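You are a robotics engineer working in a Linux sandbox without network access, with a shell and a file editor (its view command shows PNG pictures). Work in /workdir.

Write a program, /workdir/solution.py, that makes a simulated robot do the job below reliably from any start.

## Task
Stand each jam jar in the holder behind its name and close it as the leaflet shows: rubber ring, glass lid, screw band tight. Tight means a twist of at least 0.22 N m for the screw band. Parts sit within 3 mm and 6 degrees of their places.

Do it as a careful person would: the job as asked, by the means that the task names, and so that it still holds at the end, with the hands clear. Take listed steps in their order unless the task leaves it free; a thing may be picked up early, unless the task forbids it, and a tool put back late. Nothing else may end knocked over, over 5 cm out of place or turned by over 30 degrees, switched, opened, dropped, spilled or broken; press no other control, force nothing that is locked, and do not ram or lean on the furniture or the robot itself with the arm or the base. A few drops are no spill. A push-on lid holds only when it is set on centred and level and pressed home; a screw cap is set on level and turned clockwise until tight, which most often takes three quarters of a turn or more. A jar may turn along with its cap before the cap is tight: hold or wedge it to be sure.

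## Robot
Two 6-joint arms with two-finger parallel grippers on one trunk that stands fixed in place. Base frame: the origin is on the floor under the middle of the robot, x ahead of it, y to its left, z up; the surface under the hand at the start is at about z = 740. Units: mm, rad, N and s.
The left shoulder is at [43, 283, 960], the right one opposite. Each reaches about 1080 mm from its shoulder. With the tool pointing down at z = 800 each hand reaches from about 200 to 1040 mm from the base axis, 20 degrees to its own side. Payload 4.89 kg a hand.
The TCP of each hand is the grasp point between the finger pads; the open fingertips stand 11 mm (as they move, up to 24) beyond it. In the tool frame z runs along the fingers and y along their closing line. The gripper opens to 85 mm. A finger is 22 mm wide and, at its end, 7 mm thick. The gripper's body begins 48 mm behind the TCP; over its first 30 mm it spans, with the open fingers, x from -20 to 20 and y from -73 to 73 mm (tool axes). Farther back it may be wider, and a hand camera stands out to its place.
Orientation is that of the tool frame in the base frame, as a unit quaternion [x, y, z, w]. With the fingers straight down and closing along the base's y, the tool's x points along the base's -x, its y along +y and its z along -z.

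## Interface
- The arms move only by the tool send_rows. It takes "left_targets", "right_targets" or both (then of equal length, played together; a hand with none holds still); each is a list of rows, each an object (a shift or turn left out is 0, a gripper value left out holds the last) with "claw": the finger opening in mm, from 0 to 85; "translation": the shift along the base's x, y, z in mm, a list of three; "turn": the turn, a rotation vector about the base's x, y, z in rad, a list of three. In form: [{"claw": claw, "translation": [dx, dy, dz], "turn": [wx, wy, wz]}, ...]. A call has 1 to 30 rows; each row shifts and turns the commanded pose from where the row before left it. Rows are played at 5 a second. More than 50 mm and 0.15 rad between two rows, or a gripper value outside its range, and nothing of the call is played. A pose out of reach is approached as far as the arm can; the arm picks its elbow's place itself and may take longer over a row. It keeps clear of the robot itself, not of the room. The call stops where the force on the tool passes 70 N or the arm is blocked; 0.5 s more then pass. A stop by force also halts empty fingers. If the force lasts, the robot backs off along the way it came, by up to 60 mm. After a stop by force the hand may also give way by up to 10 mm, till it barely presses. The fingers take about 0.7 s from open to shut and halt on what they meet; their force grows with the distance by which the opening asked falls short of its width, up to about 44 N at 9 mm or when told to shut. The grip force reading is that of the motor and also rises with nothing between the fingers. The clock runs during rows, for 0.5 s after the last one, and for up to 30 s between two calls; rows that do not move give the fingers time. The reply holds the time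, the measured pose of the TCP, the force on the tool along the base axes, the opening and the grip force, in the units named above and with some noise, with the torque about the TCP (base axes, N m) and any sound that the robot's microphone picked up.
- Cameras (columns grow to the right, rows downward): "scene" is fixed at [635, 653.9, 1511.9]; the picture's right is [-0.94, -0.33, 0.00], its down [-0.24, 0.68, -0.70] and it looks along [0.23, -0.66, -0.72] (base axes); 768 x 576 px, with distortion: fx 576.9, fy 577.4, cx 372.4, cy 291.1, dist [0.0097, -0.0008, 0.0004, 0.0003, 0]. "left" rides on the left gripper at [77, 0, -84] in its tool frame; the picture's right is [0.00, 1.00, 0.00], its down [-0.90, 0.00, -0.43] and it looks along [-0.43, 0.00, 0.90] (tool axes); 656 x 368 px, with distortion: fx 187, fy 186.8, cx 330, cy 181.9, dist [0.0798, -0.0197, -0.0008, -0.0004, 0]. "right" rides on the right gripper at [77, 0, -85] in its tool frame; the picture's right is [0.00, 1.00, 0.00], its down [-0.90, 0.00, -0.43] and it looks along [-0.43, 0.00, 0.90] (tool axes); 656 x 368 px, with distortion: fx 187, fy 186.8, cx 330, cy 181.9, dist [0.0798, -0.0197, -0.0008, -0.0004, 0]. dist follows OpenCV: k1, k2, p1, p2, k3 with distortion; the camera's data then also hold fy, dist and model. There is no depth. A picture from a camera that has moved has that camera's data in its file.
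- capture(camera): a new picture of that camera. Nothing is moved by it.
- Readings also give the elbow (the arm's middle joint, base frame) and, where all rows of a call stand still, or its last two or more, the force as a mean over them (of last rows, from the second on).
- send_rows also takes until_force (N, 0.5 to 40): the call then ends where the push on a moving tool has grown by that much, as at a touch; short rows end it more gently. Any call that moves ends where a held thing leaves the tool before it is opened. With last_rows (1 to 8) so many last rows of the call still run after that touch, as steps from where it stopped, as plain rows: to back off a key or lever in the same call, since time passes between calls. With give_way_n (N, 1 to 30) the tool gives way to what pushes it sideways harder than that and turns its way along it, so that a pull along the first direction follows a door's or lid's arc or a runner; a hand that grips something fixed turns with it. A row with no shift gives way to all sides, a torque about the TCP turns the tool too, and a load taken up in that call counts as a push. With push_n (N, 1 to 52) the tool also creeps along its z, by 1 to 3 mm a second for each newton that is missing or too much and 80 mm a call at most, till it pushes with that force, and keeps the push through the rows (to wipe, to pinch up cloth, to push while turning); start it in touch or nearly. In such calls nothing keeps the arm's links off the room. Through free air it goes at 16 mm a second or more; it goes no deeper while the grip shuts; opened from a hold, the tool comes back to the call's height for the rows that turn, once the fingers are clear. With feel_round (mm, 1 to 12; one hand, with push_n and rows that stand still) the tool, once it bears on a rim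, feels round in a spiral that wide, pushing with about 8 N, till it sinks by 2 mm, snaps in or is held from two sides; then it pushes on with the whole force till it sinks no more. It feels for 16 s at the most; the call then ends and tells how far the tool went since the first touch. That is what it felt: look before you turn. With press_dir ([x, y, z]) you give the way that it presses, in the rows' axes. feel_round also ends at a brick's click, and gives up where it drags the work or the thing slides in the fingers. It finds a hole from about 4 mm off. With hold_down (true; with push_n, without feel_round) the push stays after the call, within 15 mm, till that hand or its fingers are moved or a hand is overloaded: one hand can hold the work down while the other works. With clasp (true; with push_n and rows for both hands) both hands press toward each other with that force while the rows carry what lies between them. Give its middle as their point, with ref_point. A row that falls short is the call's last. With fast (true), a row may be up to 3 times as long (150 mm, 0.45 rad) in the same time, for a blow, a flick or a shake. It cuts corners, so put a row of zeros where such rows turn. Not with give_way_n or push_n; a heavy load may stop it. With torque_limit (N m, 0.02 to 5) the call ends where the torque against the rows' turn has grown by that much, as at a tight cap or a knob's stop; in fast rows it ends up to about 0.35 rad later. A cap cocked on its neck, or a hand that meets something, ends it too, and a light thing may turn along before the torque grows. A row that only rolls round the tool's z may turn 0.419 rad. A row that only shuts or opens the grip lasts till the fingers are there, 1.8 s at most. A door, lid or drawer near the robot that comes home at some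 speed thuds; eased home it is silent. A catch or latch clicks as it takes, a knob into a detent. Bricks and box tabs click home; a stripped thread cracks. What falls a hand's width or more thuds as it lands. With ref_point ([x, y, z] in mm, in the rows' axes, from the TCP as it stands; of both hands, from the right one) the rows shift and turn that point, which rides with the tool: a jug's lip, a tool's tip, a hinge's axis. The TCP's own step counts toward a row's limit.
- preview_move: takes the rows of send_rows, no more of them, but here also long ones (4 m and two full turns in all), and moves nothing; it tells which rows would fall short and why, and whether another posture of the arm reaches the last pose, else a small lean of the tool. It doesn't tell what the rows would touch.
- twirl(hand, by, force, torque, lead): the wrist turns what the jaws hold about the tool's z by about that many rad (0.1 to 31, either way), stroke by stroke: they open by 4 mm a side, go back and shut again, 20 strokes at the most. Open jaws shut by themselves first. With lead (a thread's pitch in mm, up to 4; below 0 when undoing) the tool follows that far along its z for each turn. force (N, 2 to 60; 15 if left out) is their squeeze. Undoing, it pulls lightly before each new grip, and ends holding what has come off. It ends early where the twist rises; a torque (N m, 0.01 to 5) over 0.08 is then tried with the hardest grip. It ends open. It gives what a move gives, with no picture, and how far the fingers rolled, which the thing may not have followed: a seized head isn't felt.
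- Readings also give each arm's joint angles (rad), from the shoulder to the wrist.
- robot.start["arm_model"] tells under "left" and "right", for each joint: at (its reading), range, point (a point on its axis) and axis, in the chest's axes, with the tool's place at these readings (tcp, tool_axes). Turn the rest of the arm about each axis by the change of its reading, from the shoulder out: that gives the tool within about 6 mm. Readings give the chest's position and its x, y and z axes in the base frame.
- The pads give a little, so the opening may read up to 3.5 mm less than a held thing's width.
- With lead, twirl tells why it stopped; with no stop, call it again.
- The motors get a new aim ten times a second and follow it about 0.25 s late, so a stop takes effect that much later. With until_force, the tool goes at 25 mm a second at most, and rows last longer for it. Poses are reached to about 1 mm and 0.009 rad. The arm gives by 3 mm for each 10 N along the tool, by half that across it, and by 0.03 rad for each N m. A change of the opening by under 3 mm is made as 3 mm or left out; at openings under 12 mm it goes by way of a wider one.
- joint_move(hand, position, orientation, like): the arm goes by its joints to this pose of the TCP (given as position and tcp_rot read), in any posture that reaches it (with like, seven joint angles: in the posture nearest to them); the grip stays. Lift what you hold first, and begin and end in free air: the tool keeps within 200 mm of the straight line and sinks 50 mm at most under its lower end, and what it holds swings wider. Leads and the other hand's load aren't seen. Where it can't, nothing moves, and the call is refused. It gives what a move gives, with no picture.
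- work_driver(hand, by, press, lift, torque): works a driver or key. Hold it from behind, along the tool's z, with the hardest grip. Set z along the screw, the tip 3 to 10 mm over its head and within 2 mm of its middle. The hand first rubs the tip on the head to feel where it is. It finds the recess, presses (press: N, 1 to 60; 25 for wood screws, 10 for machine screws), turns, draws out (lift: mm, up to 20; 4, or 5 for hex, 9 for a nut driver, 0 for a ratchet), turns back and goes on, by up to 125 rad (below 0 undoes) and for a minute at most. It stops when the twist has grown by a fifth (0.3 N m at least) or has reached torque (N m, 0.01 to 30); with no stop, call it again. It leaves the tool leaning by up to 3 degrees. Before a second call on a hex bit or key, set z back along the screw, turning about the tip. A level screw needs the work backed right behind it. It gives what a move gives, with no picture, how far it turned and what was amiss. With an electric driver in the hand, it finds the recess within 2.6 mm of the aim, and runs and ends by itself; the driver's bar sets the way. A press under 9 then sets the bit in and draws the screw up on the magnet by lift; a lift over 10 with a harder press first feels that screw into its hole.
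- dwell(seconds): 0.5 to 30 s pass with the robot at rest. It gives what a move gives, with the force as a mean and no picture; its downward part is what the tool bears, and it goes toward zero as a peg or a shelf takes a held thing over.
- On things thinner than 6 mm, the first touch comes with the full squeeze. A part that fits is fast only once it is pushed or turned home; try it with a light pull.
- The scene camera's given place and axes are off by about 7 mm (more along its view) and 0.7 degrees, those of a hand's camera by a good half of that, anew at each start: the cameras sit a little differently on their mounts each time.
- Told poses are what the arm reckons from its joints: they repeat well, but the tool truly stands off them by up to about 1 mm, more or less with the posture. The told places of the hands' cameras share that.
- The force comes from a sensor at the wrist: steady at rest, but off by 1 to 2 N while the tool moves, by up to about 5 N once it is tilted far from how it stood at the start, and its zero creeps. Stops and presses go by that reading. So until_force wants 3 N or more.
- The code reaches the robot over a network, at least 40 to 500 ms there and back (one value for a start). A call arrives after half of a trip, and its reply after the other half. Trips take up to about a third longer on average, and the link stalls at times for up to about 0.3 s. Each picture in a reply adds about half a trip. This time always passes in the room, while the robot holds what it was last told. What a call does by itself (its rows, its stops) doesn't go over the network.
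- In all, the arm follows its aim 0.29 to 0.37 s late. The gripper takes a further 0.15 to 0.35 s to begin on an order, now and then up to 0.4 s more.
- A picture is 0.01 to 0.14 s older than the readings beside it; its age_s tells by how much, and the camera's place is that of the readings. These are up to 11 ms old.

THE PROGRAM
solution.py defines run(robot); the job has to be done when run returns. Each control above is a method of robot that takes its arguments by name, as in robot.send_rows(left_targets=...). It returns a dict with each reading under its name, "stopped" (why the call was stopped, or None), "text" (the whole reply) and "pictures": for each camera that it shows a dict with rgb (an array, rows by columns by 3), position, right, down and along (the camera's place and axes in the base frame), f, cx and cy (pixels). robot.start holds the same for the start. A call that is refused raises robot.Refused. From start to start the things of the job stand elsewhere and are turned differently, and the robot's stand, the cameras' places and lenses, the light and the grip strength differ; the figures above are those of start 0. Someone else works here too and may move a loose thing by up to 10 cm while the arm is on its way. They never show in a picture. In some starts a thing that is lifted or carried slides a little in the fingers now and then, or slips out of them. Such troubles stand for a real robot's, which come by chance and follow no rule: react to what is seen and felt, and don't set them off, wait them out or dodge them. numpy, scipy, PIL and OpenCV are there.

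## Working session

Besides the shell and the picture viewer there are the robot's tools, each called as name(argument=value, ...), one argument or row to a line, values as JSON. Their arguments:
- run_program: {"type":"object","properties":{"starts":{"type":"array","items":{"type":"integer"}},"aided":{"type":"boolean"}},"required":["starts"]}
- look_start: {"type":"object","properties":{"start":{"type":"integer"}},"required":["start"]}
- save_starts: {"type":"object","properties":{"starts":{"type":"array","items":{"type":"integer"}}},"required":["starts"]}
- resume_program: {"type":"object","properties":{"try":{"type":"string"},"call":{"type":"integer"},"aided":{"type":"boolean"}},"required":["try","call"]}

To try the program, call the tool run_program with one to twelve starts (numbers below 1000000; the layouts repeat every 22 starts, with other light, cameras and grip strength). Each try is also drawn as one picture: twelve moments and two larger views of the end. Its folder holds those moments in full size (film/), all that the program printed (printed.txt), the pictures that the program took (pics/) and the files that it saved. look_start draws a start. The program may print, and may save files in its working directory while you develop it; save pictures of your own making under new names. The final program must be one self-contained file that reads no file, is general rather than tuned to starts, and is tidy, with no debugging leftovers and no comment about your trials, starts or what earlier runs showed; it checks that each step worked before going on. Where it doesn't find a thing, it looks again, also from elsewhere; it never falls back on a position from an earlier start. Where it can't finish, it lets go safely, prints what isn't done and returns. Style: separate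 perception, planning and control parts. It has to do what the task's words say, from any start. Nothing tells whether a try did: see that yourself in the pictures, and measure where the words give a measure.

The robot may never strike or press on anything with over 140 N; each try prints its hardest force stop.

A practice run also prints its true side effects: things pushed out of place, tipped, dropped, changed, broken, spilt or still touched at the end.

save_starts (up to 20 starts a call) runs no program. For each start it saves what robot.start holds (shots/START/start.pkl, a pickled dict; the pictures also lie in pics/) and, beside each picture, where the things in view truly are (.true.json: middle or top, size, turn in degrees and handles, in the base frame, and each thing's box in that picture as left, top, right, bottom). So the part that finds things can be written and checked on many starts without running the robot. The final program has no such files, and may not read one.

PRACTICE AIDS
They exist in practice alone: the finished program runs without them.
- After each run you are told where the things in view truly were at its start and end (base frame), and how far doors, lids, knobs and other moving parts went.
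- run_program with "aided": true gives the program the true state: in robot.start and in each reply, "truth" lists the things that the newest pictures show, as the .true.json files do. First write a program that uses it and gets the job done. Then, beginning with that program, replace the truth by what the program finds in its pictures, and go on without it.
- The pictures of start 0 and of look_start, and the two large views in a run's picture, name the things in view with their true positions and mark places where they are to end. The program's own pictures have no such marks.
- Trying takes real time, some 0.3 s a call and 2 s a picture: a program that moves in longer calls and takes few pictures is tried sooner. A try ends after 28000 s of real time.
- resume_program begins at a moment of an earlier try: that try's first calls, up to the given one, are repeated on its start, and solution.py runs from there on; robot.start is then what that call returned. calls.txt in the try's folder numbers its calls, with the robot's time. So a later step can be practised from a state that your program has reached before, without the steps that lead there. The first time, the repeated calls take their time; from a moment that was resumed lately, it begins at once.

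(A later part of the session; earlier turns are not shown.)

run_program(
  starts=[3,4,6,7,9,10,11,12,14,15,18,20],
  aided=true,
)

```text
start 3: the program ran to its end; ended at 1580 s after 807 calls; force stops 0; side effects: none; picture: runs/027_start3/film.png
truly, at the start (base frame, mm): marble jar holder middle [884.0, -13.0, 755.0], turned -84.0 degrees; strawberry jam jar middle [927.0, 213.0, 783.0], turned -90.0 degrees; apricot jam jar middle [928.0, 133.0, 783.0], turned -90.0 degrees; plum jam jar middle [926.0, 373.0, 783.0], turned -90.0 degrees; gooseberry jam jar middle [927.0, 293.0, 783.0], turned -90.0 degrees; rubber ring middle [844.0, 373.0, 762.0], turned -90.0 degrees; rubber ring middle [845.0, 293.0, 762.0], turned -90.0 degrees; rubber ring middle [845.0, 213.0, 762.0], turned -90.0 degrees; rubber ring middle [846.0, 133.0, 762.0], turned -90.0 degrees; glass lid middle [857.0, -165.0, 753.0], turned -90.0 degrees; glass lid middle [857.0, -245.0, 753.0], turned -90.0 degrees; glass lid middle [857.0, -325.0, 753.0], turned -90.0 degrees; glass lid middle [857.0, -405.0, 753.0], turned -90.0 degrees; screw band middle [939.0, -165.0, 762.0], turned 180.0 degrees; screw band middle [939.0, -245.0, 762.0], turned 180.0 degrees; screw band middle [939.0, -325.0, 762.0], turned 180.0 degrees
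truly, at the end (base frame, mm): marble jar holder middle [879.0, -17.0, 755.0], turned -84.0 degrees; strawberry jam jar middle [924.0, 29.0, 783.0], turned -82.0 degrees; apricot jam jar middle [932.0, -52.0, 783.0], turned -83.0 degrees; plum jam jar middle [844.0, 21.0, 783.0], turned -82.0 degrees; gooseberry jam jar middle [853.0, -61.0, 783.0], turned -82.0 degrees; rubber ring middle [844.0, 20.0, 814.0], turned -81.0 degrees; rubber ring middle [844.0, 20.0, 818.0], turned -72.0 degrees; glass lid middle [932.0, -53.0, 817.0], turned -102.0 degrees; glass lid middle [857.0, -245.0, 753.0], turned -92.0 degrees; glass lid middle [853.0, -60.0, 817.0], turned -83.0 degrees; glass lid middle [856.0, -405.0, 753.0], turned -94.0 degrees; screw band middle [939.0, -165.0, 762.0], turned 180.0 degrees; screw band middle [932.0, -52.0, 815.0], turned 106.0 degrees; screw band middle [853.0, -61.0, 815.0], turned 108.0 degrees; screw band middle [938.0, -405.0, 762.0], turned 180.0 degrees; jam jar board middle [893.0, 253.0, 751.0], turned -90.0 degrees
Setback: the fingers did not meet the jar's rim.
Setback: no rubber ring was found.
Setback: no rubber ring was found.
Setback: no rubber ring was found.
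Setback: no rubber ring was found.
Setback: no rubber ring was found.
Setback: no rubber ring was found.
Setback: a glass lid did not go down to its seat.
Setback: a glass lid did not go down to its seat.
Setback: a glass lid did not go down to its seat.
Setback: a glass lid did not go down to its seat.
Setback: a glass lid did not go down to its seat.
Setback: a glass lid did not go down to its seat.
Not done: plum: no glass lid; plum: no screw band; strawberry: no rubber ring; strawberry: no glass lid; strawberry: no screw band

start 4: the program ran to its end; ended at 1202 s after 712 calls; force stops 0; side effects: none; picture: runs/027_start4/film.png
truly, at the start (base frame, mm): marble jar holder middle [899.0, -5.0, 755.0], turned -79.0 degrees; strawberry jam jar middle [939.0, 226.0, 783.0], turned -168.0 degrees; apricot jam jar middle [927.0, 159.0, 783.0], turned -94.0 degrees; plum jam jar middle [943.0, 399.0, 783.0], turned -94.0 degrees; gooseberry jam jar middle [938.0, 319.0, 783.0], turned -94.0 degrees; rubber ring middle [861.0, 404.0, 762.0], turned -94.0 degrees; rubber ring middle [856.0, 325.0, 762.0], turned -94.0 degrees; rubber ring middle [850.0, 245.0, 762.0], turned -94.0 degrees; rubber ring middle [845.0, 165.0, 762.0], turned -94.0 degrees; glass lid middle [832.0, -175.0, 753.0], turned -83.0 degrees; glass lid middle [841.0, -254.0, 753.0], turned -83.0 degrees; glass lid middle [850.0, -333.0, 753.0], turned -83.0 degrees; glass lid middle [859.0, -413.0, 753.0], turned -83.0 degrees; screw band middle [913.0, -165.0, 762.0], turned -173.0 degrees; screw band middle [922.0, -245.0, 762.0], turned -173.0 degrees; screw band middle [932.0, -324.0, 762.0], turned -173.0 degrees
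truly, at the end (base frame, mm): marble jar holder middle [893.0, 7.0, 755.0], turned -78.0 degrees; strawberry jam jar middle [933.0, 58.0, 783.0], turned -79.0 degrees; apricot jam jar middle [950.0, -22.0, 783.0], turned 103.0 degrees; plum jam jar middle [855.0, 41.0, 783.0], turned -79.0 degrees; gooseberry jam jar middle [873.0, -39.0, 783.0], turned -80.0 degrees; glass lid middle [932.0, 59.0, 817.0], turned -76.0 degrees; glass lid middle [951.0, -22.0, 817.0], turned -69.0 degrees; glass lid middle [855.0, 40.0, 817.0], turned -71.0 degrees; glass lid middle [873.0, -39.0, 817.0], turned -74.0 degrees; screw band middle [950.0, -22.0, 815.0], turned 115.0 degrees; screw band middle [873.0, -39.0, 815.0], turned 115.0 degrees; screw band middle [855.0, 41.0, 815.0], turned 116.0 degrees; screw band middle [933.0, 58.0, 815.0], turned 116.0 degrees; jam lid board middle [893.0, -288.0, 746.0], turned -83.0 degrees; jam jar board middle [901.0, 281.0, 751.0], turned -94.0 degrees
Setback: a jar cannot be taken where it was seen.
Setback: the fingers did not meet the jar's rim.
Setback: the fingers did not meet the jar's rim.
Setback: a rubber ring slid in the fingers.
All four jars stand closed behind their names.

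start 6: the program ran to its end; ended at 488 s after 217 calls; force stops 0; side effects: none; picture: runs/027_start6/film.png
truly, at the start (base frame, mm): marble jar holder middle [910.0, -7.0, 755.0], turned -100.0 degrees; strawberry jam jar middle [907.0, 243.0, 783.0], turned -89.0 degrees; apricot jam jar middle [909.0, 163.0, 783.0], turned -89.0 degrees; plum jam jar middle [904.0, 403.0, 783.0], turned -89.0 degrees; gooseberry jam jar middle [906.0, 323.0, 783.0], turned -89.0 degrees; rubber ring middle [822.0, 402.0, 762.0], turned -89.0 degrees; rubber ring middle [824.0, 322.0, 762.0], turned -89.0 degrees; rubber ring middle [825.0, 242.0, 762.0], turned -89.0 degrees; rubber ring middle [827.0, 162.0, 762.0], turned -89.0 degrees; glass lid middle [810.0, -179.0, 753.0], turned -81.0 degrees; glass lid middle [823.0, -258.0, 753.0], turned -81.0 degrees; glass lid middle [836.0, -337.0, 753.0], turned -81.0 degrees; glass lid middle [850.0, -416.0, 753.0], turned -81.0 degrees; screw band middle [891.0, -166.0, 762.0], turned -171.0 degrees; screw band middle [904.0, -245.0, 762.0], turned -171.0 degrees; screw band middle [917.0, -324.0, 762.0], turned -171.0 degrees
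truly, at the end (base frame, mm): marble jar holder middle [861.0, -20.0, 755.0], turned -100.0 degrees; strawberry jam jar middle [907.0, 243.0, 783.0], turned -89.0 degrees; apricot jam jar middle [909.0, 163.0, 783.0], turned -89.0 degrees; plum jam jar middle [904.0, 403.0, 783.0], turned -89.0 degrees; gooseberry jam jar middle [906.0, 323.0, 783.0], turned -89.0 degrees; rubber ring middle [822.0, 402.0, 762.0], turned -89.0 degrees; rubber ring middle [824.0, 322.0, 762.0], turned -89.0 degrees; rubber ring middle [825.0, 242.0, 762.0], turned -89.0 degrees; rubber ring middle [827.0, 162.0, 762.0], turned -89.0 degrees; glass lid middle [810.0, -179.0, 753.0], turned -81.0 degrees; glass lid middle [823.0, -258.0, 753.0], turned -81.0 degrees; glass lid middle [836.0, -337.0, 753.0], turned -81.0 degrees; glass lid middle [850.0, -416.0, 753.0], turned -81.0 degrees; screw band middle [892.0, -166.0, 762.0], turned -171.0 degrees; screw band middle [904.0, -245.0, 762.0], turned -171.0 degrees; screw band middle [917.0, -324.0, 762.0], turned -171.0 degrees
Setback: the right camera's pictures of the holder do not agree.
Setback: the right camera's pictures of the holder do not agree.
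Setback: the right camera's pictures of the holder do not agree.
Setback: the right camera's pictures of the holder do not agree.
Setback: the right camera's pictures of the holder do not agree.
Setback: the right camera's pictures of the holder do not agree.
Setback: the fingers met something beside the holder.
Setback: the fingers met something beside the holder.
Setback: the fingers met something beside the holder.
Setback: the fingers met something beside the holder.
Setback: the fingers met something beside the holder.
Setback: the fingers met something beside the holder.
Not done: apricot: no jar; apricot: no rubber ring; apricot: no glass lid; apricot: no screw band; strawberry: no jar; strawberry: no rubber ring; strawberry: no glass lid; strawberry: no screw band; gooseberry: no jar; gooseberry: no rubber ring; gooseberry: no glass lid; gooseberry: no screw band; plum: no jar; plum: no rubber ring; plum: no glass lid; plum: no screw band; the holder is not back in its place

start 7: the program ran to its end; ended at 1380 s after 660 calls; force stops 0; side effects: none; picture: runs/027_start7/film.png
truly, at the start (base frame, mm): marble jar holder middle [880.0, -18.0, 755.0], turned -96.0 degrees; strawberry jam jar middle [909.0, 225.0, 783.0], turned -91.0 degrees; apricot jam jar middle [909.0, 145.0, 783.0], turned -91.0 degrees; plum jam jar middle [911.0, 385.0, 783.0], turned -91.0 degrees; gooseberry jam jar middle [910.0, 305.0, 783.0], turned -91.0 degrees; rubber ring middle [829.0, 385.0, 762.0], turned -91.0 degrees; rubber ring middle [828.0, 305.0, 762.0], turned -91.0 degrees; rubber ring middle [827.0, 225.0, 762.0], turned -91.0 degrees; rubber ring middle [827.0, 145.0, 762.0], turned -91.0 degrees; glass lid middle [857.0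, -165.0, 753.0], turned -90.0 degrees; glass lid middle [857.0, -245.0, 753.0], turned -90.0 degrees; glass lid middle [857.0, -325.0, 753.0], turned -90.0 degrees; glass lid middle [857.0, -405.0, 753.0], turned -90.0 degrees; screw band middle [939.0, -165.0, 762.0], turned 180.0 degrees; screw band middle [939.0, -245.0, 762.0], turned 180.0 degrees; screw band middle [939.0, -325.0, 762.0], turned 180.0 degrees
truly, at the end (base frame, mm): marble jar holder middle [873.0, -18.0, 755.0], turned -96.0 degrees; strawberry jam jar middle [926.0, 18.0, 783.0], turned -95.0 degrees; apricot jam jar middle [918.0, -64.0, 783.0], turned -94.0 degrees; plum jam jar middle [847.0, 26.0, 783.0], turned -93.0 degrees; gooseberry jam jar middle [838.0, -56.0, 783.0], turned -94.0 degrees; glass lid middle [926.0, 18.0, 817.0], turned -99.0 degrees; glass lid middle [918.0, -64.0, 817.0], turned -91.0 degrees; glass lid middle [847.0, 26.0, 817.0], turned -97.0 degrees; glass lid middle [839.0, -55.0, 817.0], turned -91.0 degrees; screw band middle [918.0, -64.0, 815.0], turned 108.0 degrees; screw band middle [838.0, -56.0, 815.0], turned 106.0 degrees; screw band middle [847.0, 26.0, 815.0], turned 109.0 degrees; screw band middle [926.0, 18.0, 815.0], turned 106.0 degrees; jam jar board middle [876.0, 265.0, 751.0], turned -91.0 degrees; jam lid board middle [905.0, -285.0, 746.0], turned -90.0 degrees
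Setback: the rubber ring for gooseberry is no longer in its place.
Setback: the fingers did not meet the jar's rim.
Setback: a screw band cannot be taken where it was seen.
All four jars stand closed behind their names.

start 9: the program ran to its end; ended at 428 s after 221 calls; force stops 1, the hardest at 134 N; side effects: jam holder on the floor; jam band0 on the floor; jam lid0 broken; kid tee was pushed out of place; picture: runs/027_start9/film.png
truly, at the start (base frame, mm): marble jar holder middle [914.0, 17.0, 755.0], turned -96.0 degrees; strawberry jam jar middle [939.0, 245.0, 783.0], turned -90.0 degrees; apricot jam jar middle [939.0, 165.0, 783.0], turned -90.0 degrees; plum jam jar middle [939.0, 405.0, 783.0], turned -90.0 degrees; gooseberry jam jar middle [939.0, 325.0, 783.0], turned -90.0 degrees; rubber ring middle [857.0, 405.0, 762.0], turned -90.0 degrees; rubber ring middle [857.0, 325.0, 762.0], turned -90.0 degrees; rubber ring middle [857.0, 245.0, 762.0], turned -90.0 degrees; rubber ring middle [857.0, 165.0, 762.0], turned -90.0 degrees; glass lid middle [822.0, -157.0, 753.0], turned -89.0 degrees; glass lid middle [823.0, -237.0, 753.0], turned -89.0 degrees; glass lid middle [824.0, -317.0, 753.0], turned -89.0 degrees; glass lid middle [824.0, -397.0, 753.0], turned -89.0 degrees; screw band middle [904.0, -156.0, 762.0], turned -179.0 degrees; screw band middle [905.0, -236.0, 762.0], turned -179.0 degrees; screw band middle [906.0, -316.0, 762.0], turned -179.0 degrees
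truly, at the end (base frame, mm): strawberry jam jar middle [939.0, 245.0, 783.0], turned -90.0 degrees; apricot jam jar middle [939.0, 165.0, 783.0], turned -90.0 degrees; plum jam jar middle [939.0, 405.0, 783.0], turned -90.0 degrees; gooseberry jam jar middle [939.0, 325.0, 783.0], turned -90.0 degrees; rubber ring middle [857.0, 405.0, 762.0], turned -90.0 degrees; rubber ring middle [857.0, 325.0, 762.0], turned -90.0 degrees; rubber ring middle [857.0, 245.0, 762.0], turned -90.0 degrees; rubber ring middle [857.0, 165.0, 762.0], turned -90.0 degrees; glass lid middle [1069.0, -545.0, 763.0], turned 68.0 degrees; glass lid middle [766.0, -692.0, 747.0], turned -90.0 degrees; screw band middle [1009.0, -419.0, 763.0], turned -49.0 degrees; screw band middle [873.0, -423.0, 750.0], turned 109.0 degrees; screw band middle [958.0, -573.0, 765.0], turned 113.0 degrees; jam jar board middle [905.0, 285.0, 751.0], turned -90.0 degrees
Setback: the right camera's pictures of the holder do not agree.
Setback: the right camera's pictures of the holder do not agree.
Setback: the right camera's pictures of the holder do not agree.
Setback: the right camera's pictures of the holder do not agree.
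Setback: the right camera's pictures of the holder do not agree.
Setback: the right camera's pictures of the holder do not agree.
Setback: the holder was not found.
Setback: the holder was not found.
Setback: the holder was not found.
Setback: the holder was not found.
Setback: the holder was not found.
Setback: the holder was not found.
Not done: apricot: no jar; apricot: no rubber ring; apricot: no glass lid; apricot: no screw band; strawberry: no jar; strawberry: no rubber ring; strawberry: no glass lid; strawberry: no screw band; gooseberry: no jar; gooseberry: no rubber ring; gooseberry: no glass lid; gooseberry: no screw band; plum: no jar; plum: no rubber ring; plum: no glass lid; plum: no screw band; the holder is not back in its place

start 10: the program ran to its end; ended at 1293 s after 577 calls; force stops 0; side effects: none; picture: runs/027_start10/film.png
truly, at the start (base frame, mm): marble jar holder middle [916.0, -22.0, 755.0], turned -91.0 degrees; strawberry jam jar middle [925.0, 230.0, 783.0], turned -81.0 degrees; apricot jam jar middle [923.0, 148.0, 783.0], turned 3.0 degrees; plum jam jar middle [901.0, 389.0, 783.0], turned -81.0 degrees; gooseberry jam jar middle [913.0, 310.0, 783.0], turned -81.0 degrees; rubber ring middle [820.0, 376.0, 762.0], turned -81.0 degrees; rubber ring middle [832.0, 297.0, 762.0], turned -81.0 degrees; rubber ring middle [844.0, 218.0, 762.0], turned -81.0 degrees; rubber ring middle [856.0, 139.0, 762.0], turned -81.0 degrees; glass lid middle [857.0, -165.0, 753.0], turned -90.0 degrees; glass lid middle [857.0, -245.0, 753.0], turned -90.0 degrees; glass lid middle [857.0, -325.0, 753.0], turned -90.0 degrees; glass lid middle [857.0, -405.0, 753.0], turned -90.0 degrees; screw band middle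 [939.0, -165.0, 762.0], turned 180.0 degrees; screw band middle [939.0, -245.0, 762.0], turned 180.0 degrees; screw band middle [939.0, -325.0, 762.0], turned 180.0 degrees
truly, at the end (base frame, mm): marble jar holder middle [913.0, -21.0, 755.0], turned -90.0 degrees; strawberry jam jar middle [963.0, 20.0, 783.0], turned -89.0 degrees; apricot jam jar middle [963.0, -62.0, 783.0], turned 92.0 degrees; plum jam jar middle [883.0, 20.0, 783.0], turned -89.0 degrees; gooseberry jam jar middle [883.0, -62.0, 783.0], turned -90.0 degrees; glass lid middle [964.0, -62.0, 817.0], turned -87.0 degrees; glass lid middle [883.0, 20.0, 817.0], turned -89.0 degrees; glass lid middle [883.0, -61.0, 817.0], turned -90.0 degrees; glass lid middle [963.0, 21.0, 817.0], turned -91.0 degrees; screw band middle [963.0, 20.0, 815.0], turned 115.0 degrees; screw band middle [883.0, 20.0, 815.0], turned 108.0 degrees; screw band middle [883.0, -62.0, 815.0], turned 106.0 degrees; screw band middle [963.0, -62.0, 815.0], turned 109.0 degrees; jam jar board middle [885.0, 265.0, 751.0], turned -81.0 degrees; jam lid board middle [905.0, -285.0, 746.0], turned -90.0 degrees
All four jars stand closed behind their names.

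start 11: the program ran to its end; ended at 1238 s after 787 calls; force stops 0; side effects: none; picture: runs/027_start11/film.png
truly, at the start (base frame, mm): marble jar holder middle [902.0, -6.0, 755.0], turned -88.0 degrees; strawberry jam jar middle [903.0, 239.0, 783.0], turned -96.0 degrees; apricot jam jar middle [895.0, 159.0, 783.0], turned -96.0 degrees; plum jam jar middle [938.0, 387.0, 783.0], turned -110.0 degrees; gooseberry jam jar middle [912.0, 319.0, 783.0], turned -96.0 degrees; rubber ring middle [839.0, 407.0, 762.0], turned -96.0 degrees; rubber ring middle [830.0, 327.0, 762.0], turned -96.0 degrees; rubber ring middle [822.0, 248.0, 762.0], turned -96.0 degrees; rubber ring middle [813.0, 168.0, 762.0], turned -96.0 degrees; glass lid middle [857.0, -165.0, 753.0], turned -90.0 degrees; glass lid middle [857.0, -245.0, 753.0], turned -90.0 degrees; glass lid middle [857.0, -325.0, 753.0], turned -90.0 degrees; glass lid middle [857.0, -405.0, 753.0], turned -90.0 degrees; screw band middle [939.0, -165.0, 762.0], turned 180.0 degrees; screw band middle [939.0, -245.0, 762.0], turned 180.0 degrees; screw band middle [939.0, -325.0, 762.0], turned 180.0 degrees
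truly, at the end (base frame, mm): marble jar holder middle [899.0, -2.0, 755.0], turned -87.0 degrees; strawberry jam jar middle [946.0, 41.0, 783.0], turned -88.0 degrees; apricot jam jar middle [950.0, -41.0, 783.0], turned -88.0 degrees; plum jam jar middle [867.0, 37.0, 783.0], turned -85.0 degrees; gooseberry jam jar middle [871.0, -44.0, 783.0], turned -89.0 degrees; rubber ring middle [838.0, 407.0, 762.0], turned -95.0 degrees; rubber ring middle [830.0, 328.0, 762.0], turned -97.0 degrees; rubber ring middle [813.0, 168.0, 762.0], turned -94.0 degrees; glass lid middle [857.0, -165.0, 753.0], turned -90.0 degrees; glass lid middle [857.0, -245.0, 753.0], turned -90.0 degrees; glass lid middle [857.0, -325.0, 753.0], turned -90.0 degrees; glass lid middle [867.0, 38.0, 817.0], turned -86.0 degrees; screw band middle [939.0, -165.0, 762.0], turned -180.0 degrees; screw band middle [867.0, 37.0, 815.0], turned 108.0 degrees; screw band middle [939.0, -325.0, 762.0], turned -180.0 degrees; screw band middle [956.0, -408.0, 762.0], turned -70.0 degrees
Setback: a jar cannot be taken where it was seen.
Setback: a rubber ring slipped out of the fingers.
Setback: a rubber ring slipped out of the fingers.
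Setback: a rubber ring slipped out of the fingers.
Setback: a rubber ring slipped out of the fingers.
Setback: a rubber ring slipped out of the fingers.
Setback: a rubber ring slipped out of the fingers.
Setback: a rubber ring slipped out of the fingers.
Setback: a rubber ring slipped out of the fingers.
Setback: a rubber ring slipped out of the fingers.
Setback: a rubber ring slipped out of the fingers.
Setback: a rubber ring slipped out of the fingers.
Setback: a rubber ring slipped out of the fingers.
Setback: a rubber ring slipped out of the fingers.
Setback: a rubber ring slipped out of the fingers.
Setback: a rubber ring slipped out of the fingers.
Setback: a rubber ring slipped out of the fingers.
Setback: a rubber ring slipped out of the fingers.
Setback: a rubber ring slipped out of the fingers.
Not done: gooseberry: no rubber ring; gooseberry: no glass lid; gooseberry: no screw band; apricot: no rubber ring; apricot: no glass lid; apricot: no screw band; strawberry: no rubber ring; strawberry: no glass lid; strawberry: no screw band

start 12: the program ran to its end; ended at 1178 s after 685 calls; force stops 0; side effects: none; picture: runs/027_start12/film.png
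truly, at the start (base frame, mm): marble jar holder middle [892.0, -10.0, 755.0], turned -79.0 degrees; strawberry jam jar middle [914.0, 239.0, 783.0], turned -91.0 degrees; apricot jam jar middle [912.0, 159.0, 783.0], turned -91.0 degrees; plum jam jar middle [925.0, 410.0, 783.0], turned 1.0 degrees; gooseberry jam jar middle [916.0, 319.0, 783.0], turned -91.0 degrees; rubber ring middle [835.0, 400.0, 762.0], turned -91.0 degrees; rubber ring middle [834.0, 320.0, 762.0], turned -91.0 degrees; rubber ring middle [832.0, 240.0, 762.0], turned -91.0 degrees; rubber ring middle [830.0, 160.0, 762.0], turned -91.0 degrees; glass lid middle [814.0, -166.0, 753.0], turned -89.0 degrees; glass lid middle [816.0, -246.0, 753.0], turned -89.0 degrees; glass lid middle [819.0, -326.0, 753.0], turned -89.0 degrees; glass lid middle [821.0, -406.0, 753.0], turned -89.0 degrees; screw band middle [896.0, -164.0, 762.0], turned -179.0 degrees; screw band middle [898.0, -244.0, 762.0], turned -179.0 degrees; screw band middle [901.0, -324.0, 762.0], turned -179.0 degrees
truly, at the end (base frame, mm): marble jar holder middle [890.0, 2.0, 755.0], turned -77.0 degrees; strawberry jam jar middle [929.0, 53.0, 783.0], turned -76.0 degrees; apricot jam jar middle [948.0, -27.0, 783.0], turned -75.0 degrees; plum jam jar middle [852.0, 35.0, 783.0], turned 105.0 degrees; gooseberry jam jar middle [870.0, -44.0, 783.0], turned -75.0 degrees; rubber ring middle [830.0, 156.0, 761.0], turned -91.0 degrees; glass lid middle [948.0, -26.0, 817.0], turned -73.0 degrees; glass lid middle [852.0, 35.0, 817.0], turned -69.0 degrees; glass lid middle [870.0, -44.0, 817.0], turned -72.0 degrees; glass lid middle [821.0, -406.0, 753.0], turned -89.0 degrees; screw band middle [948.0, -27.0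, 815.0], turned 117.0 degrees; screw band middle [852.0, 35.0, 815.0], turned 114.0 degrees; screw band middle [870.0, -44.0, 815.0], turned 113.0 degrees; screw band middle [903.0, -404.0, 762.0], turned -179.0 degrees; jam lid board middle [865.0, -285.0, 746.0], turned -89.0 degrees; jam jar board middle [881.0, 279.0, 751.0], turned -91.0 degrees
Setback: a rubber ring slid in the fingers.
Setback: a rubber ring cannot be taken where it was seen.
Setback: a rubber ring slipped out of the fingers.
Setback: a rubber ring cannot be taken where it was seen.
Setback: a rubber ring cannot be taken where it was seen.
Setback: a rubber ring cannot be taken where it was seen.
Setback: a rubber ring cannot be taken where it was seen.
Setback: a band did not get tight.
Setback: a band did not get tight.
Setback: a band did not get tight.
Not done: strawberry: no rubber ring; strawberry: no glass lid; strawberry: no screw band

start 14: the program ran to its end; ended at 1867 s after 909 calls; force stops 0; side effects: none; picture: runs/027_start14/film.png
truly, at the start (base frame, mm): marble jar holder middle [930.0, 7.0, 755.0], turned -93.0 degrees; strawberry jam jar middle [904.0, 223.0, 783.0], turned -5.0 degrees; apricot jam jar middle [917.0, 143.0, 783.0], turned 157.0 degrees; plum jam jar middle [893.0, 418.0, 783.0], turned -122.0 degrees; gooseberry jam jar middle [912.0, 322.0, 783.0], turned -84.0 degrees; rubber ring middle [822.0, 392.0, 762.0], turned -84.0 degrees; rubber ring middle [830.0, 313.0, 762.0], turned -84.0 degrees; rubber ring middle [839.0, 233.0, 762.0], turned -84.0 degrees; rubber ring middle [848.0, 154.0, 762.0], turned -84.0 degrees; glass lid middle [821.0, -178.0, 753.0], turned -80.0 degrees; glass lid middle [834.0,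 -257.0, 753.0], turned -80.0 degrees; glass lid middle [848.0, -335.0, 753.0], turned -80.0 degrees; glass lid middle [861.0, -414.0, 753.0], turned -80.0 degrees; screw band middle [902.0, -164.0, 762.0], turned -170.0 degrees; screw band middle [915.0, -243.0, 762.0], turned -170.0 degrees; screw band middle [929.0, -322.0, 762.0], turned -170.0 degrees
truly, at the end (base frame, mm): marble jar holder middle [928.0, 9.0, 755.0], turned -93.0 degrees; strawberry jam jar middle [980.0, 48.0, 783.0], turned 88.0 degrees; apricot jam jar middle [976.0, -35.0, 783.0], turned -94.0 degrees; plum jam jar middle [900.0, 52.0, 783.0], turned -93.0 degrees; gooseberry jam jar middle [896.0, -30.0, 783.0], turned -94.0 degrees; rubber ring middle [895.0, -31.0, 814.0], turned -93.0 degrees; rubber ring middle [975.0, -35.0, 814.0], turned -87.0 degrees; rubber ring middle [838.0, 233.0, 762.0], turned -83.0 degrees; rubber ring middle [901.0, 52.0, 814.0], turned -88.0 degrees; glass lid middle [820.0, -191.0, 753.0], turned -79.0 degrees; glass lid middle [976.0, -35.0, 817.0], turned -81.0 degrees; glass lid middle [896.0, -31.0, 817.0], turned -84.0 degrees; glass lid middle [901.0, 53.0, 817.0], turned -82.0 degrees; screw band middle [901.0, -180.0, 762.0], turned -167.0 degrees; screw band middle [913.0, -257.0, 762.0], turned -167.0 degrees; screw band middle [922.0, -327.0, 762.0], turned -174.0 degrees
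Setback: a jar did not go down to its seat.
Setback: a rubber ring slipped out of the fingers.
Setback: a rubber ring slipped out of the fingers.
Setback: a rubber ring slipped out of the fingers.
Setback: a rubber ring slipped out of the fingers.
Setback: a rubber ring slipped out of the fingers.
Setback: a rubber ring slipped out of the fingers.
Setback: a band did not go over its lid.
Setback: a screw band cannot be taken where it was seen.
Setback: the fingers met something beside a screw band.
Setback: the fingers met something beside a screw band.
Setback: the fingers met something beside a screw band.
Setback: the fingers met something beside a screw band.
Setback: a band did not go over its lid.
Setback: a band did not go over its lid.
Setback: a band did not go over its lid.
Setback: the fingers met something beside a screw band.
Setback: a band did not go over its lid.
Setback: a band did not go over its lid.
Setback: a band did not go over its lid.
Setback: the fingers met something beside a screw band.
Setback: a band did not go over its lid.
Setback: a band did not go over its lid.
Setback: the fingers met something beside a screw band.
Setback: the fingers met something beside a screw band.
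Not done: gooseberry: no screw band; plum: no screw band; apricot: no screw band; strawberry: no rubber ring; strawberry: no glass lid; strawberry: no screw band

start 15: the program ran to its end; ended at 1434 s after 847 calls; force stops 0; side effects: none; picture: runs/027_start15/film.png
truly, at the start (base frame, mm): marble jar holder middle [871.0, -4.0, 755.0], turned -92.0 degrees; strawberry jam jar middle [917.0, 233.0, 783.0], turned -95.0 degrees; apricot jam jar middle [911.0, 153.0, 783.0], turned -95.0 degrees; plum jam jar middle [943.0, 385.0, 783.0], turned -148.0 degrees; gooseberry jam jar middle [923.0, 313.0, 783.0], turned -95.0 degrees; rubber ring middle [848.0, 399.0, 762.0], turned -95.0 degrees; rubber ring middle [842.0, 319.0, 762.0], turned -95.0 degrees; rubber ring middle [835.0, 240.0, 762.0], turned -95.0 degrees; rubber ring middle [829.0, 160.0, 762.0], turned -95.0 degrees; glass lid middle [831.0, -148.0, 753.0], turned -91.0 degrees; glass lid middle [830.0, -228.0, 753.0], turned -91.0 degrees; glass lid middle [829.0, -308.0, 753.0], turned -91.0 degrees; glass lid middle [828.0, -388.0, 753.0], turned -91.0 degrees; screw band middle [913.0, -149.0, 762.0], turned 179.0 degrees; screw band middle [912.0, -229.0, 762.0], turned 179.0 degrees; screw band middle [911.0, -309.0, 762.0], turned 179.0 degrees
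truly, at the end (base frame, mm): marble jar holder middle [867.0, -1.0, 755.0], turned -92.0 degrees; strawberry jam jar middle [918.0, 38.0, 783.0], turned -93.0 degrees; apricot jam jar middle [915.0, -44.0, 783.0], turned -92.0 degrees; plum jam jar middle [838.0, 41.0, 783.0], turned -91.0 degrees; gooseberry jam jar middle [835.0, -41.0, 783.0], turned -92.0 degrees; rubber ring middle [844.0, 322.0, 761.0], turned -96.0 degrees; glass lid middle [830.0, -148.0, 753.0], turned -91.0 degrees; glass lid middle [838.0, 40.0, 817.0], turned -93.0 degrees; glass lid middle [835.0, -41.0, 817.0], turned -92.0 degrees; glass lid middle [914.0, -44.0, 817.0], turned -92.0 degrees; screw band middle [835.0, -41.0, 815.0], turned 105.0 degrees; screw band middle [838.0, 41.0, 815.0], turned 103.0 degrees; screw band middle [915.0, -44.0, 815.0], turned 152.0 degrees; screw band middle [921.0, -372.0, 762.0], turned 179.0 degrees; jam lid board middle [877.0, -268.0, 746.0], turned -91.0 degrees; jam jar board middle [886.0, 275.0, 751.0], turned -94.0 degrees
Setback: the place for a part was not seen.
Setback: a rubber ring slipped out of the fingers.
Setback: a rubber ring slipped out of the fingers.
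Setback: a rubber ring slipped out of the fingers.
Setback: a rubber ring slipped out of the fingers.
Setback: the place for a part was not seen.
Setback: the place for a part was not seen.
Setback: a rubber ring slipped out of the fingers.
Setback: a rubber ring slipped out of the fingers.
Setback: a rubber ring slipped out of the fingers.
Setback: a rubber ring slid in the fingers.
Setback: a rubber ring cannot be taken where it was seen.
Setback: a rubber ring cannot be taken where it was seen.
Setback: no rubber ring was found.
Setback: a rubber ring cannot be taken where it was seen.
Setback: a glass lid did not go down to its seat.
Not done: strawberry: no rubber ring; strawberry: no glass lid; strawberry: no screw band

start 18: the program ran to its end; ended at 300 s after 153 calls; force stops 0; side effects: none; picture: runs/027_start18/film.png
truly, at the start (base frame, mm): marble jar holder middle [941.0, -20.0, 755.0], turned -86.0 degrees; strawberry jam jar middle [917.0, 239.0, 783.0], turned -85.0 degrees; apricot jam jar middle [925.0, 159.0, 783.0], turned -85.0 degrees; plum jam jar middle [888.0, 406.0, 783.0], turned -30.0 degrees; gooseberry jam jar middle [910.0, 318.0, 783.0], turned -85.0 degrees; rubber ring middle [821.0, 390.0, 762.0], turned -85.0 degrees; rubber ring middle [828.0, 310.0, 762.0], turned -85.0 degrees; rubber ring middle [836.0, 231.0, 762.0], turned -85.0 degrees; rubber ring middle [843.0, 151.0, 762.0], turned -85.0 degrees; glass lid middle [857.0, -165.0, 753.0], turned -90.0 degrees; glass lid middle [857.0, -245.0, 753.0], turned -90.0 degrees; glass lid middle [857.0, -325.0, 753.0], turned -90.0 degrees; glass lid middle [857.0, -405.0, 753.0], turned -90.0 degrees; screw band middle [939.0, -165.0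, 762.0], turned 180.0 degrees; screw band middle [939.0, -245.0, 762.0], turned 180.0 degrees; screw band middle [939.0, -325.0, 762.0], turned 180.0 degrees
truly, at the end (base frame, mm): marble jar holder middle [932.0, 7.0, 755.0], turned -85.0 degrees; strawberry jam jar middle [917.0, 239.0, 783.0], turned -85.0 degrees; apricot jam jar middle [925.0, 159.0, 783.0], turned -85.0 degrees; plum jam jar middle [888.0, 406.0, 783.0], turned -30.0 degrees; gooseberry jam jar middle [910.0, 318.0, 783.0], turned -85.0 degrees; rubber ring middle [821.0, 390.0, 762.0], turned -85.0 degrees; rubber ring middle [828.0, 310.0, 762.0], turned -85.0 degrees; rubber ring middle [836.0, 231.0, 762.0], turned -85.0 degrees; rubber ring middle [843.0, 151.0, 762.0], turned -85.0 degrees; glass lid middle [857.0, -165.0, 753.0], turned -90.0 degrees; glass lid middle [857.0, -245.0, 753.0], turned -90.0 degrees; glass lid middle [857.0, -325.0, 753.0], turned -90.0 degrees; glass lid middle [857.0, -405.0, 753.0], turned -90.0 degrees; screw band middle [939.0, -165.0, 762.0], turned 180.0 degrees; screw band middle [939.0, -245.0, 762.0], turned 180.0 degrees; screw band middle [939.0, -325.0, 762.0], turned 180.0 degrees
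Setback: the right camera's pictures of the holder do not agree.
Setback: the right camera's pictures of the holder do not agree.
Setback: the right camera's pictures of the holder do not agree.
Setback: the right camera's pictures of the holder do not agree.
Setback: the right camera's pictures of the holder do not agree.
Setback: the right camera's pictures of the holder do not agree.
Not done: apricot: no jar; apricot: no rubber ring; apricot: no glass lid; apricot: no screw band; strawberry: no jar; strawberry: no rubber ring; strawberry: no glass lid; strawberry: no screw band; gooseberry: no jar; gooseberry: no rubber ring; gooseberry: no glass lid; gooseberry: no screw band; plum: no jar; plum: no rubber ring; plum: no glass lid; plum: no screw band

start 20: the program ran to its end; ended at 1455 s after 682 calls; force stops 0; side effects: none; picture: runs/027_start20/film.png
truly, at the start (base frame, mm): marble jar holder middle [874.0, 78.0, 755.0], turned -92.0 degrees; strawberry jam jar middle [916.0, 315.0, 783.0], turned -98.0 degrees; apricot jam jar middle [905.0, 236.0, 783.0], turned -98.0 degrees; plum jam jar middle [931.0, 493.0, 783.0], turned -114.0 degrees; gooseberry jam jar middle [927.0, 395.0, 783.0], turned -98.0 degrees; rubber ring middle [857.0, 485.0, 762.0], turned -98.0 degrees; rubber ring middle [846.0, 406.0, 762.0], turned -98.0 degrees; rubber ring middle [835.0, 327.0, 762.0], turned -98.0 degrees; rubber ring middle [824.0, 247.0, 762.0], turned -98.0 degrees; glass lid middle [857.0, -65.0, 753.0], turned -90.0 degrees; glass lid middle [857.0, -145.0, 753.0], turned -90.0 degrees; glass lid middle [857.0, -225.0, 753.0], turned -90.0 degrees; glass lid middle [857.0, -305.0, 753.0], turned -90.0 degrees; screw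 band middle [939.0, -65.0, 762.0], turned 180.0 degrees; screw band middle [939.0, -145.0, 762.0], turned 180.0 degrees; screw band middle [939.0, -225.0, 762.0], turned 180.0 degrees
truly, at the end (base frame, mm): marble jar holder middle [866.0, 66.0, 755.0], turned -93.0 degrees; strawberry jam jar middle [917.0, 106.0, 783.0], turned -93.0 degrees; apricot jam jar middle [894.0, 216.0, 783.0], turned -91.0 degrees; plum jam jar middle [921.0, 441.0, 783.0], turned -114.0 degrees; gooseberry jam jar middle [889.0, 378.0, 783.0], turned -89.0 degrees; rubber ring middle [848.0, 461.0, 762.0], turned -97.0 degrees; rubber ring middle [840.0, 381.0, 762.0], turned -101.0 degrees; rubber ring middle [832.0, 300.0, 761.0], turned -97.0 degrees; rubber ring middle [823.0, 221.0, 761.0], turned -95.0 degrees; glass lid middle [857.0, -65.0, 753.0], turned -90.0 degrees; glass lid middle [857.0, -145.0, 753.0], turned -90.0 degrees; glass lid middle [857.0, -225.0, 753.0], turned -90.0 degrees; glass lid middle [857.0, -305.0, 753.0], turned -90.0 degrees; screw band middle [939.0, -65.0, 762.0], turned 180.0 degrees; screw band middle [939.0, -145.0, 762.0], turned 180.0 degrees; screw band middle [939.0, -225.0, 762.0], turned 180.0 degrees
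Setback: the left camera's pictures of the holder do not agree.
Setback: the left camera's pictures of the holder do not agree.
Setback: the fingers met something beside a jar.
Setback: the place for a part was not seen.
Setback: the fingers met something beside a jar.
Setback: the place for a part was not seen.
Setback: the place for a part was not seen.
Setback: the place for a part was not seen.
Setback: the place for a part was not seen.
Setback: a jar cannot be taken where it was seen.
Setback: the place for a part was not seen.
Setback: the place for a part was not seen.
Setback: the place for a part was not seen.
Setback: the fingers met something beside a jar.
Setback: the place for a part was not seen.
Setback: the place for a part was not seen.
Setback: the place for a part was not seen.
Setback: the fingers met something beside a jar.
Setback: the fingers met something beside a jar.
Setback: the fingers met something beside a jar.
Setback: a rubber ring slipped out of the fingers.
Setback: a rubber ring slipped out of the fingers.
Setback: a rubber ring slipped out of the fingers.
Setback: a rubber ring slipped out of the fingers.
Setback: a rubber ring slipped out of the fingers.
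Setback: a rubber ring slipped out of the fingers.
Not done: gooseberry: no jar; gooseberry: no rubber ring; gooseberry: no glass lid; gooseberry: no screw band; plum: no jar; plum: no rubber ring; plum: no glass lid; plum: no screw band; apricot: no jar; apricot: no rubber ring; apricot: no glass lid; apricot: no screw band; strawberry: no rubber ring; strawberry: no glass lid; strawberry: no screw band
```

```bash
cd /workdir; grep -n "stopped\|!!\|= calib\|= find_holder\|= plan" runs/027_start9/log.txt | cut -c1-260 | head -50
```

```text
4:  = find_holder H(910.5,14.7,-6.2) true [914.0, 17.0] -6.0
14:  = find_holder H(919.6,12.3,-6.6) true [914.0, 17.0] -6.0
19:  = plan_draw (array([919.64,  12.26,  -0.12]), array([685.  ,   0.  ,  -0.12]))
26:  = find_holder H(704.5,-8.0,-6.8) true [699.0, -4.0] -7.0
29:  = find_holder H(704.5,-8.0,-6.8) true [699.0, -4.0] -7.0
42:  = calibrate [ 0.05  0.09 -0.02] [  -2.92  -33.94 -109.61] H(704.0,-9.7,-6.8) true [699.0, -4.0] -7.0 sh 0.54
43:!! Setback: the right camera's pictures of the holder do not agree.
46:  = find_holder H(704.6,-8.0,-6.8) true [699.0, -4.0] -7.0
59:  = calibrate [-0.05  0.03 -0.29] [  -2.26  -34.39 -109.85] H(703.8,-9.6,-6.6) true [699.0, -4.0] -7.0 sh 0.50
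60:!! Setback: the right camera's pictures of the holder do not agree.
63:  = find_holder H(704.6,-8.1,-6.8) true [699.0, -4.0] -7.0
76:  = calibrate [ 0.02  0.1  -0.22] [  -2.6   -33.99 -109.69] H(703.9,-9.6,-6.6) true [699.0, -4.0] -7.0 sh 0.59
77:!! Setback: the right camera's pictures of the holder do not agree.
80:  = find_holder H(704.7,-8.1,-6.8) true [699.0, -4.0] -7.0
93:  = calibrate [ 0.05  0.04 -0.44] [  -2.26  -34.12 -109.5 ] H(703.8,-9.7,-6.4) true [699.0, -4.0] -7.0 sh 0.50
94:!! Setback: the right camera's pictures of the holder do not agree.
97:  = find_holder H(704.4,-8.3,-6.8) true [699.0, -4.0] -7.0
110:  = calibrate [-0.06  0.08 -0.32] [  -2.37  -34.34 -109.74] H(703.9,-9.5,-6.5) true [699.0, -4.0] -7.0 sh 0.51
111:!! Setback: the right camera's pictures of the holder do not agree.
114:  = find_holder H(704.6,-8.1,-6.8) true [699.0, -4.0] -7.0
127:  = calibrate [-0.15  0.1  -0.15] [  -2.78  -34.64 -109.7 ] H(703.8,-9.7,-6.6) true [699.0, -4.0] -7.0 sh 0.50
128:!! Setback: the right camera's pictures of the holder do not agree.
139:  = find_holder H(704.5,-8.0,-6.8) true [699.0, -4.0] -7.0
140:  = plan_return (0.0, array([910.53,  14.74,  -0.11]))
144:#116 t228.9 r push<give_back [591.4, 25.5, 752.1] [-5.6, 13.0, -0.8] F [-4.1, 2.0, 7.6] Mz -0.08 w 86.4 2.0 stopped in row 8 (right hand): the force on the tool passed its limit at 134 N (the readings are from after the stop); the commanded pose is now the
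149:  = find_holder None
152:  = find_holder None
155:  = find_holder None
158:  = find_holder None
161:  = find_holder None
164:  = find_holder None
165:!! Setback: the holder was not found.
176:  = find_holder None
179:  = find_holder None
182:  = find_holder None
185:  = find_holder None
188:  = find_holder None
191:  = find_holder None
192:!! Setback: the holder was not found.
203:  = find_holder None
206:  = find_holder None
209:  = find_holder None
212:  = find_holder None
215:  = find_holder None
218:  = find_holder None
219:!! Setback: the holder was not found.
230:  = find_holder None
233:  = find_holder None
236:  = find_holder None
239:  = find_holder None
```

View /workdir/runs/027_start9/film.png

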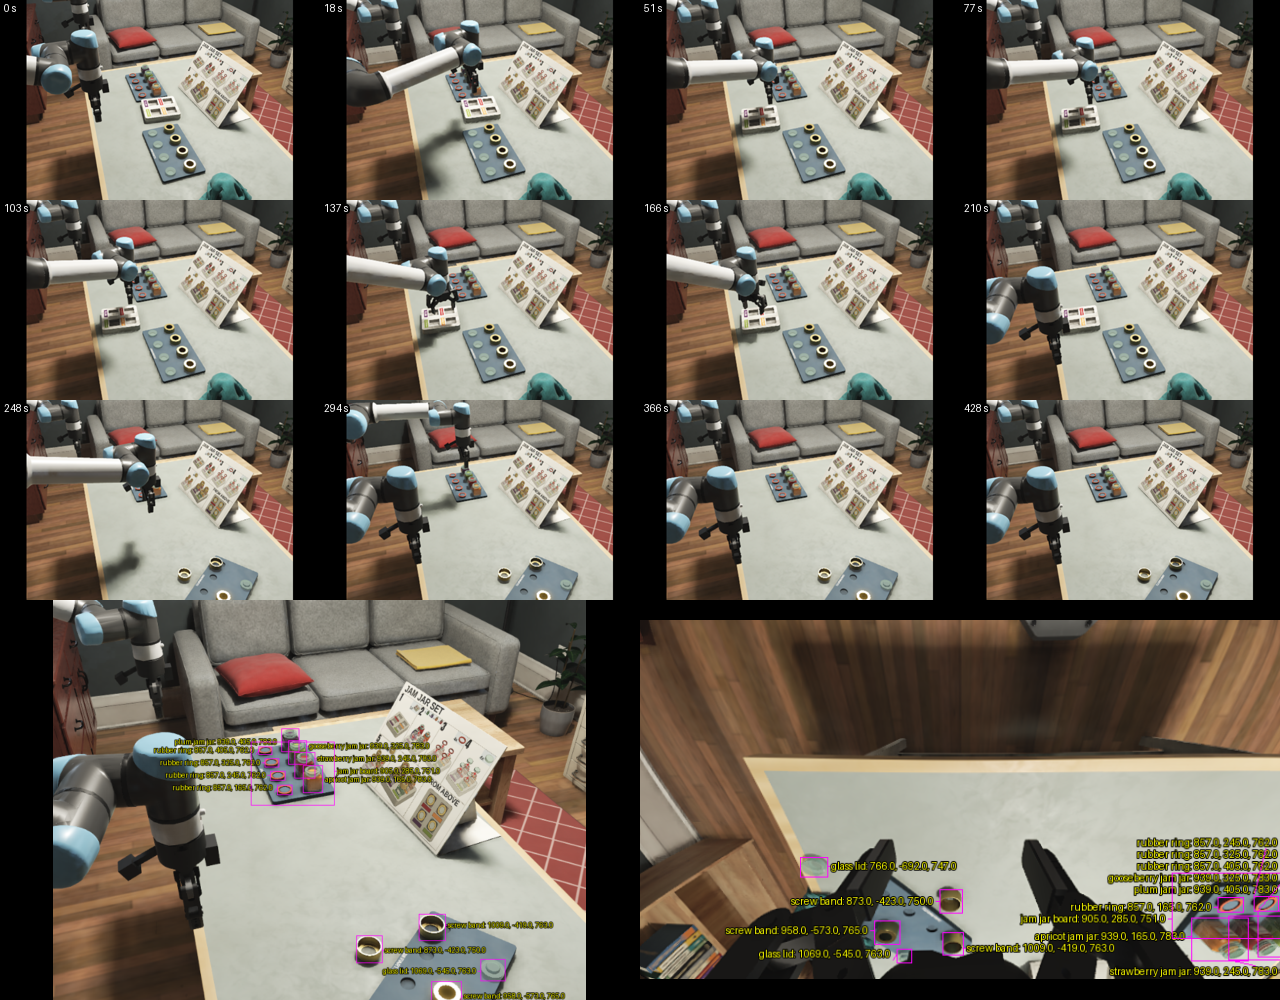

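```bash
cd /workdir && sed -n '1,42p;129,148p' runs/027_start9/log.txt | cut -c1-420; sed -n '110,119p' runs/027_start9/calls.txt | cut -c1-300
```

```text
#1 t2.0 r move<go<park [559.8, -400.3, 949.6] [0.0, 0.0, 0.0] F [-0.1, 0.0, 0.1] Mz 0.02 w 85.1 0.0 
#2 t4.9 l move<go<locate [799.0, 40.2, 934.8] [-0.1, 0.0, 0.0] F [-0.3, 0.1, 0.1] Mz 0.0 w 85.1 0.0 
#3 pic left look<locate<draw
  = find_holder H(910.5,14.7,-6.2) true [914.0, 17.0] -6.0
#4 t8.3 l move<go<survey_mats [880.2, 185.5, 949.9] [0.0, 0.0, 0.0] F [-0.3, -0.4, 0.0] Mz -0.01 w 85.1 0.1 
#5 pic left look<survey_mats<draw
  = find_mat [900.51 281.04   0.01]
#6 t12.0 l move<go<park [559.7, 400.1, 950.0] [0.0, -0.1, 0.0] F [0.1, -0.2, 0.4] Mz 0.0 w 85.1 0.0 
#7 t15.1 r move<go<survey_mats [880.4, -154.7, 949.9] [0.0, 0.1, 0.0] F [-0.5, -0.4, -0.1] Mz 0.0 w 85.1 0.1 
#8 pic right look<survey_mats<draw
  = find_mat [ 873.27 -280.58    0.01]
#9 t17.6 r move<go<locate [857.1, -32.9, 934.8] [0.0, 0.0, 0.0] F [-0.5, -0.2, -0.1] Mz 0.02 w 85.1 0.1 
#10 pic right look<locate<draw
  = find_holder H(919.6,12.3,-6.6) true [914.0, 17.0] -6.0
#11 t20.7 r move<go<draw [886.3, 16.1, 850.5] [-6.7, -8.1, 0.1] F [-0.2, 0.2, 0.2] Mz 0.0 w 57.9 0.0 
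#12 t22.5 r move<go<draw [886.3, 15.9, 813.7] [-6.7, -8.1, 0.1] F [-0.4, 0.3, -0.2] Mz 0.01 w 58.4 0.1 
#13 t25.2 r feel<draw [886.2, 15.9, 778.8] [-6.7, -8.1, 0.1] F [-0.7, -0.1, 0.0] Mz 0.02 w 57.9 0.0 
#14 t27.1 r grip<draw<run [886.1, 19.3, 779.5] [-6.3, -8.1, 0.3] F [1.5, 7.7, 0.2] Mz 0.01 w 32.3 27.8 
  = plan_draw (array([919.64,  12.26,  -0.12]), array([685.  ,   0.  ,  -0.12]))
#15 t28.5 r feel<draw [886.1, 19.3, 779.5] [-6.3, -8.1, 0.3] F [0.3, 7.1, 1.6] Mz 0.07 w 32.3 27.6 
#16 t38.9 r feel<draw [655.4, 0.7, 781.2] [-6.6, -8.6, 0.3] F [11.0, 0.5, 0.6] Mz 0.03 w 32.3 27.9 
#17 t41.0 r grip<draw<run [655.5, 0.7, 781.2] [-6.6, -8.6, 0.3] F [-0.2, 0.1, -0.5] Mz 0.0 w 57.9 0.0 
#18 t43.1 r move<rise<go [650.9, 1.9, 857.2] [-6.6, -7.9, -0.2] F [-0.3, 0.1, -0.2] Mz -0.01 w 57.9 0.1 
#19 t45.0 r move<go<locate [733.8, -3.4, 934.8] [0.1, 0.2, 0.1] F [-0.4, -0.2, -0.3] Mz -0.02 w 85.1 0.2 
#20 pic right look<locate<draw
  = find_holder H(704.5,-8.0,-6.8) true [699.0, -4.0] -7.0
#21 t47.5 r move<go<locate [749.3, -8.0, 935.0] [0.1, 0.1, 0.1] F [-0.4, 0.2, 0.2] Mz -0.02 w 85.1 0.0 
#22 pic right look<locate<calibrate
  = find_holder H(704.5,-8.0,-6.8) true [699.0, -4.0] -7.0
#23 t50.6 r move<calibrate [760.2, 36.0, 849.7] [-6.7, -0.5, 0.1] F [-0.5, -0.4, 0.1] Mz 0.02 w 85.1 0.1 
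#24 pic right look<calibrate<<genexpr>
#25 t53.0 r move<calibrate [748.4, -63.6, 849.4] [-7.2, 0.1, -0.1] F [-0.3, 0.2, -0.3] Mz 0.01 w 85.1 0.1 
#26 pic right look<calibrate<<genexpr>
#27 t55.1 r move<calibrate [754.2, -14.0, 905.2] [-6.7, 0.1, -0.1] F [-0.3, 0.1, -0.4] Mz 0.03 w 85.1 0.1 
#28 pic right look<calibrate<<genexpr>
#29 t58.8 r move<calibrate [711.0, -57.9, 850.2] [-81.7, -0.0, 0.2] F [-0.1, 0.0, 0.3] Mz 0.02 w 85.1 0.0 
#30 pic right look<calibrate<<genexpr>
#31 t61.9 r move<calibrate [667.7, -42.7, 849.8] [-136.9, -0.1, -0.0] F [-0.4, -0.2, 0.2] Mz 0.0 w 85.1 0.0 
#32 pic right look<calibrate<<genexpr>
#33 t69.0 r move<calibrate [718.6, 38.2, 849.9] [73.4, -0.0, 0.3] F [-0.4, -0.3, 0.0] Mz 0.02 w 85.1 0.1 
#34 pic right look<calibrate<<genexpr>
  = calibrate [ 0.05  0.09 -0.02] [  -2.92  -33.94 -109.61] H(704.0,-9.7,-6.8) true [699.0, -4.0] -7.0 sh 0.54
#105 t203.1 r move<go<park [560.0, -401.0, 950.1] [0.3, -0.2, 0.1] F [0.0, 0.5, 0.0] Mz 0.0 w 85.1 0.1 
#106 t206.2 l move<go<survey_mats [880.2, 184.6, 950.0] [-0.1, 0.0, 0.0] F [-0.1, 0.0, -0.3] Mz 0.01 w 85.1 0.1 
#107 pic left look<survey_mats<give_back
  = find_mat [900.37 281.23   0.01]
#108 t209.9 l move<go<park [559.5, 399.8, 950.2] [0.0, -0.1, 0.0] F [0.4, -0.2, -0.2] Mz 0.0 w 85.1 0.0 
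#109 t212.9 r move<go<survey_mats [880.7, -155.7, 949.9] [-0.2, 0.2, -0.3] F [-0.6, -0.4, -0.2] Mz -0.01 w 85.1 0.1 
#110 pic right look<survey_mats<give_back
  = find_mat [ 873.39 -280.46    0.01]
#111 t215.8 r move<go<locate [749.9, -9.0, 934.8] [-0.2, 0.0, 0.1] F [0.0, 0.3, -0.1] Mz 0.0 w 85.1 0.1 
#112 pic right look<locate<give_back
  = find_holder H(704.5,-8.0,-6.8) true [699.0, -4.0] -7.0
  = plan_return (0.0, array([910.53,  14.74,  -0.11]))
#113 t219.1 r move<go<push [594.3, 4.7, 852.6] [-6.7, -0.2, 0.2] F [0.1, 0.4, 0.1] Mz -0.01 w 85.1 0.1 
#114 t224.0 r feel<push<give_back [594.5, 4.8, 765.4] [-6.7, -0.2, 0.2] F [-0.1, 0.0, 0.1] Mz 0.01 w 85.1 0.0 
#115 t225.2 r move<push<give_back [598.4, 4.6, 765.2] [-6.7, 0.1, -0.2] F [-8.6, 0.5, 0.8] Mz -0.05 w 85.1 0.1 
#116 t228.9 r push<give_back [591.4, 25.5, 752.1] [-5.6, 13.0, -0.8] F [-4.1, 2.0, 7.6] Mz -0.08 w 86.4 2.0 stopped in row 8 (right hand): the force on the tool passed its limit at 134 N (the readings are from after the stop); the commanded pose is now the measured one
#117 t231.4 r push<give_back [577.5, 27.4, 754.7] [-5.8, 13.0, -0.2] F [1.7, 0.1, 9.6] Mz -0.02 w 80.0 4.8 heard: crash, thud, thud
#118 t233.5 r move<rise<go [576.0, 26.8, 848.7] [-5.9, 13.2, -0.8] F [-0.2, -0.1, 0.2] Mz -0.01 w 84.5 0.0 
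#119 t235.8 r move<go<locate [749.6, -8.5, 934.8] [0.3, 0.2, -0.2] F [-0.5, 0.2, -0.4] Mz -0.03 w 84.5 0.1 
#120 pic right look<locate<give_back
110 213.2 s capture
111 215.8 s send_rows
112 216.1 s capture
113 219.1 s send_rows
114 224.0 s send_rows
115 225.2 s send_rows
116 228.9 s send_rows
117 231.4 s send_rows
118 233.5 s send_rows
119 235.8 s send_rows
```

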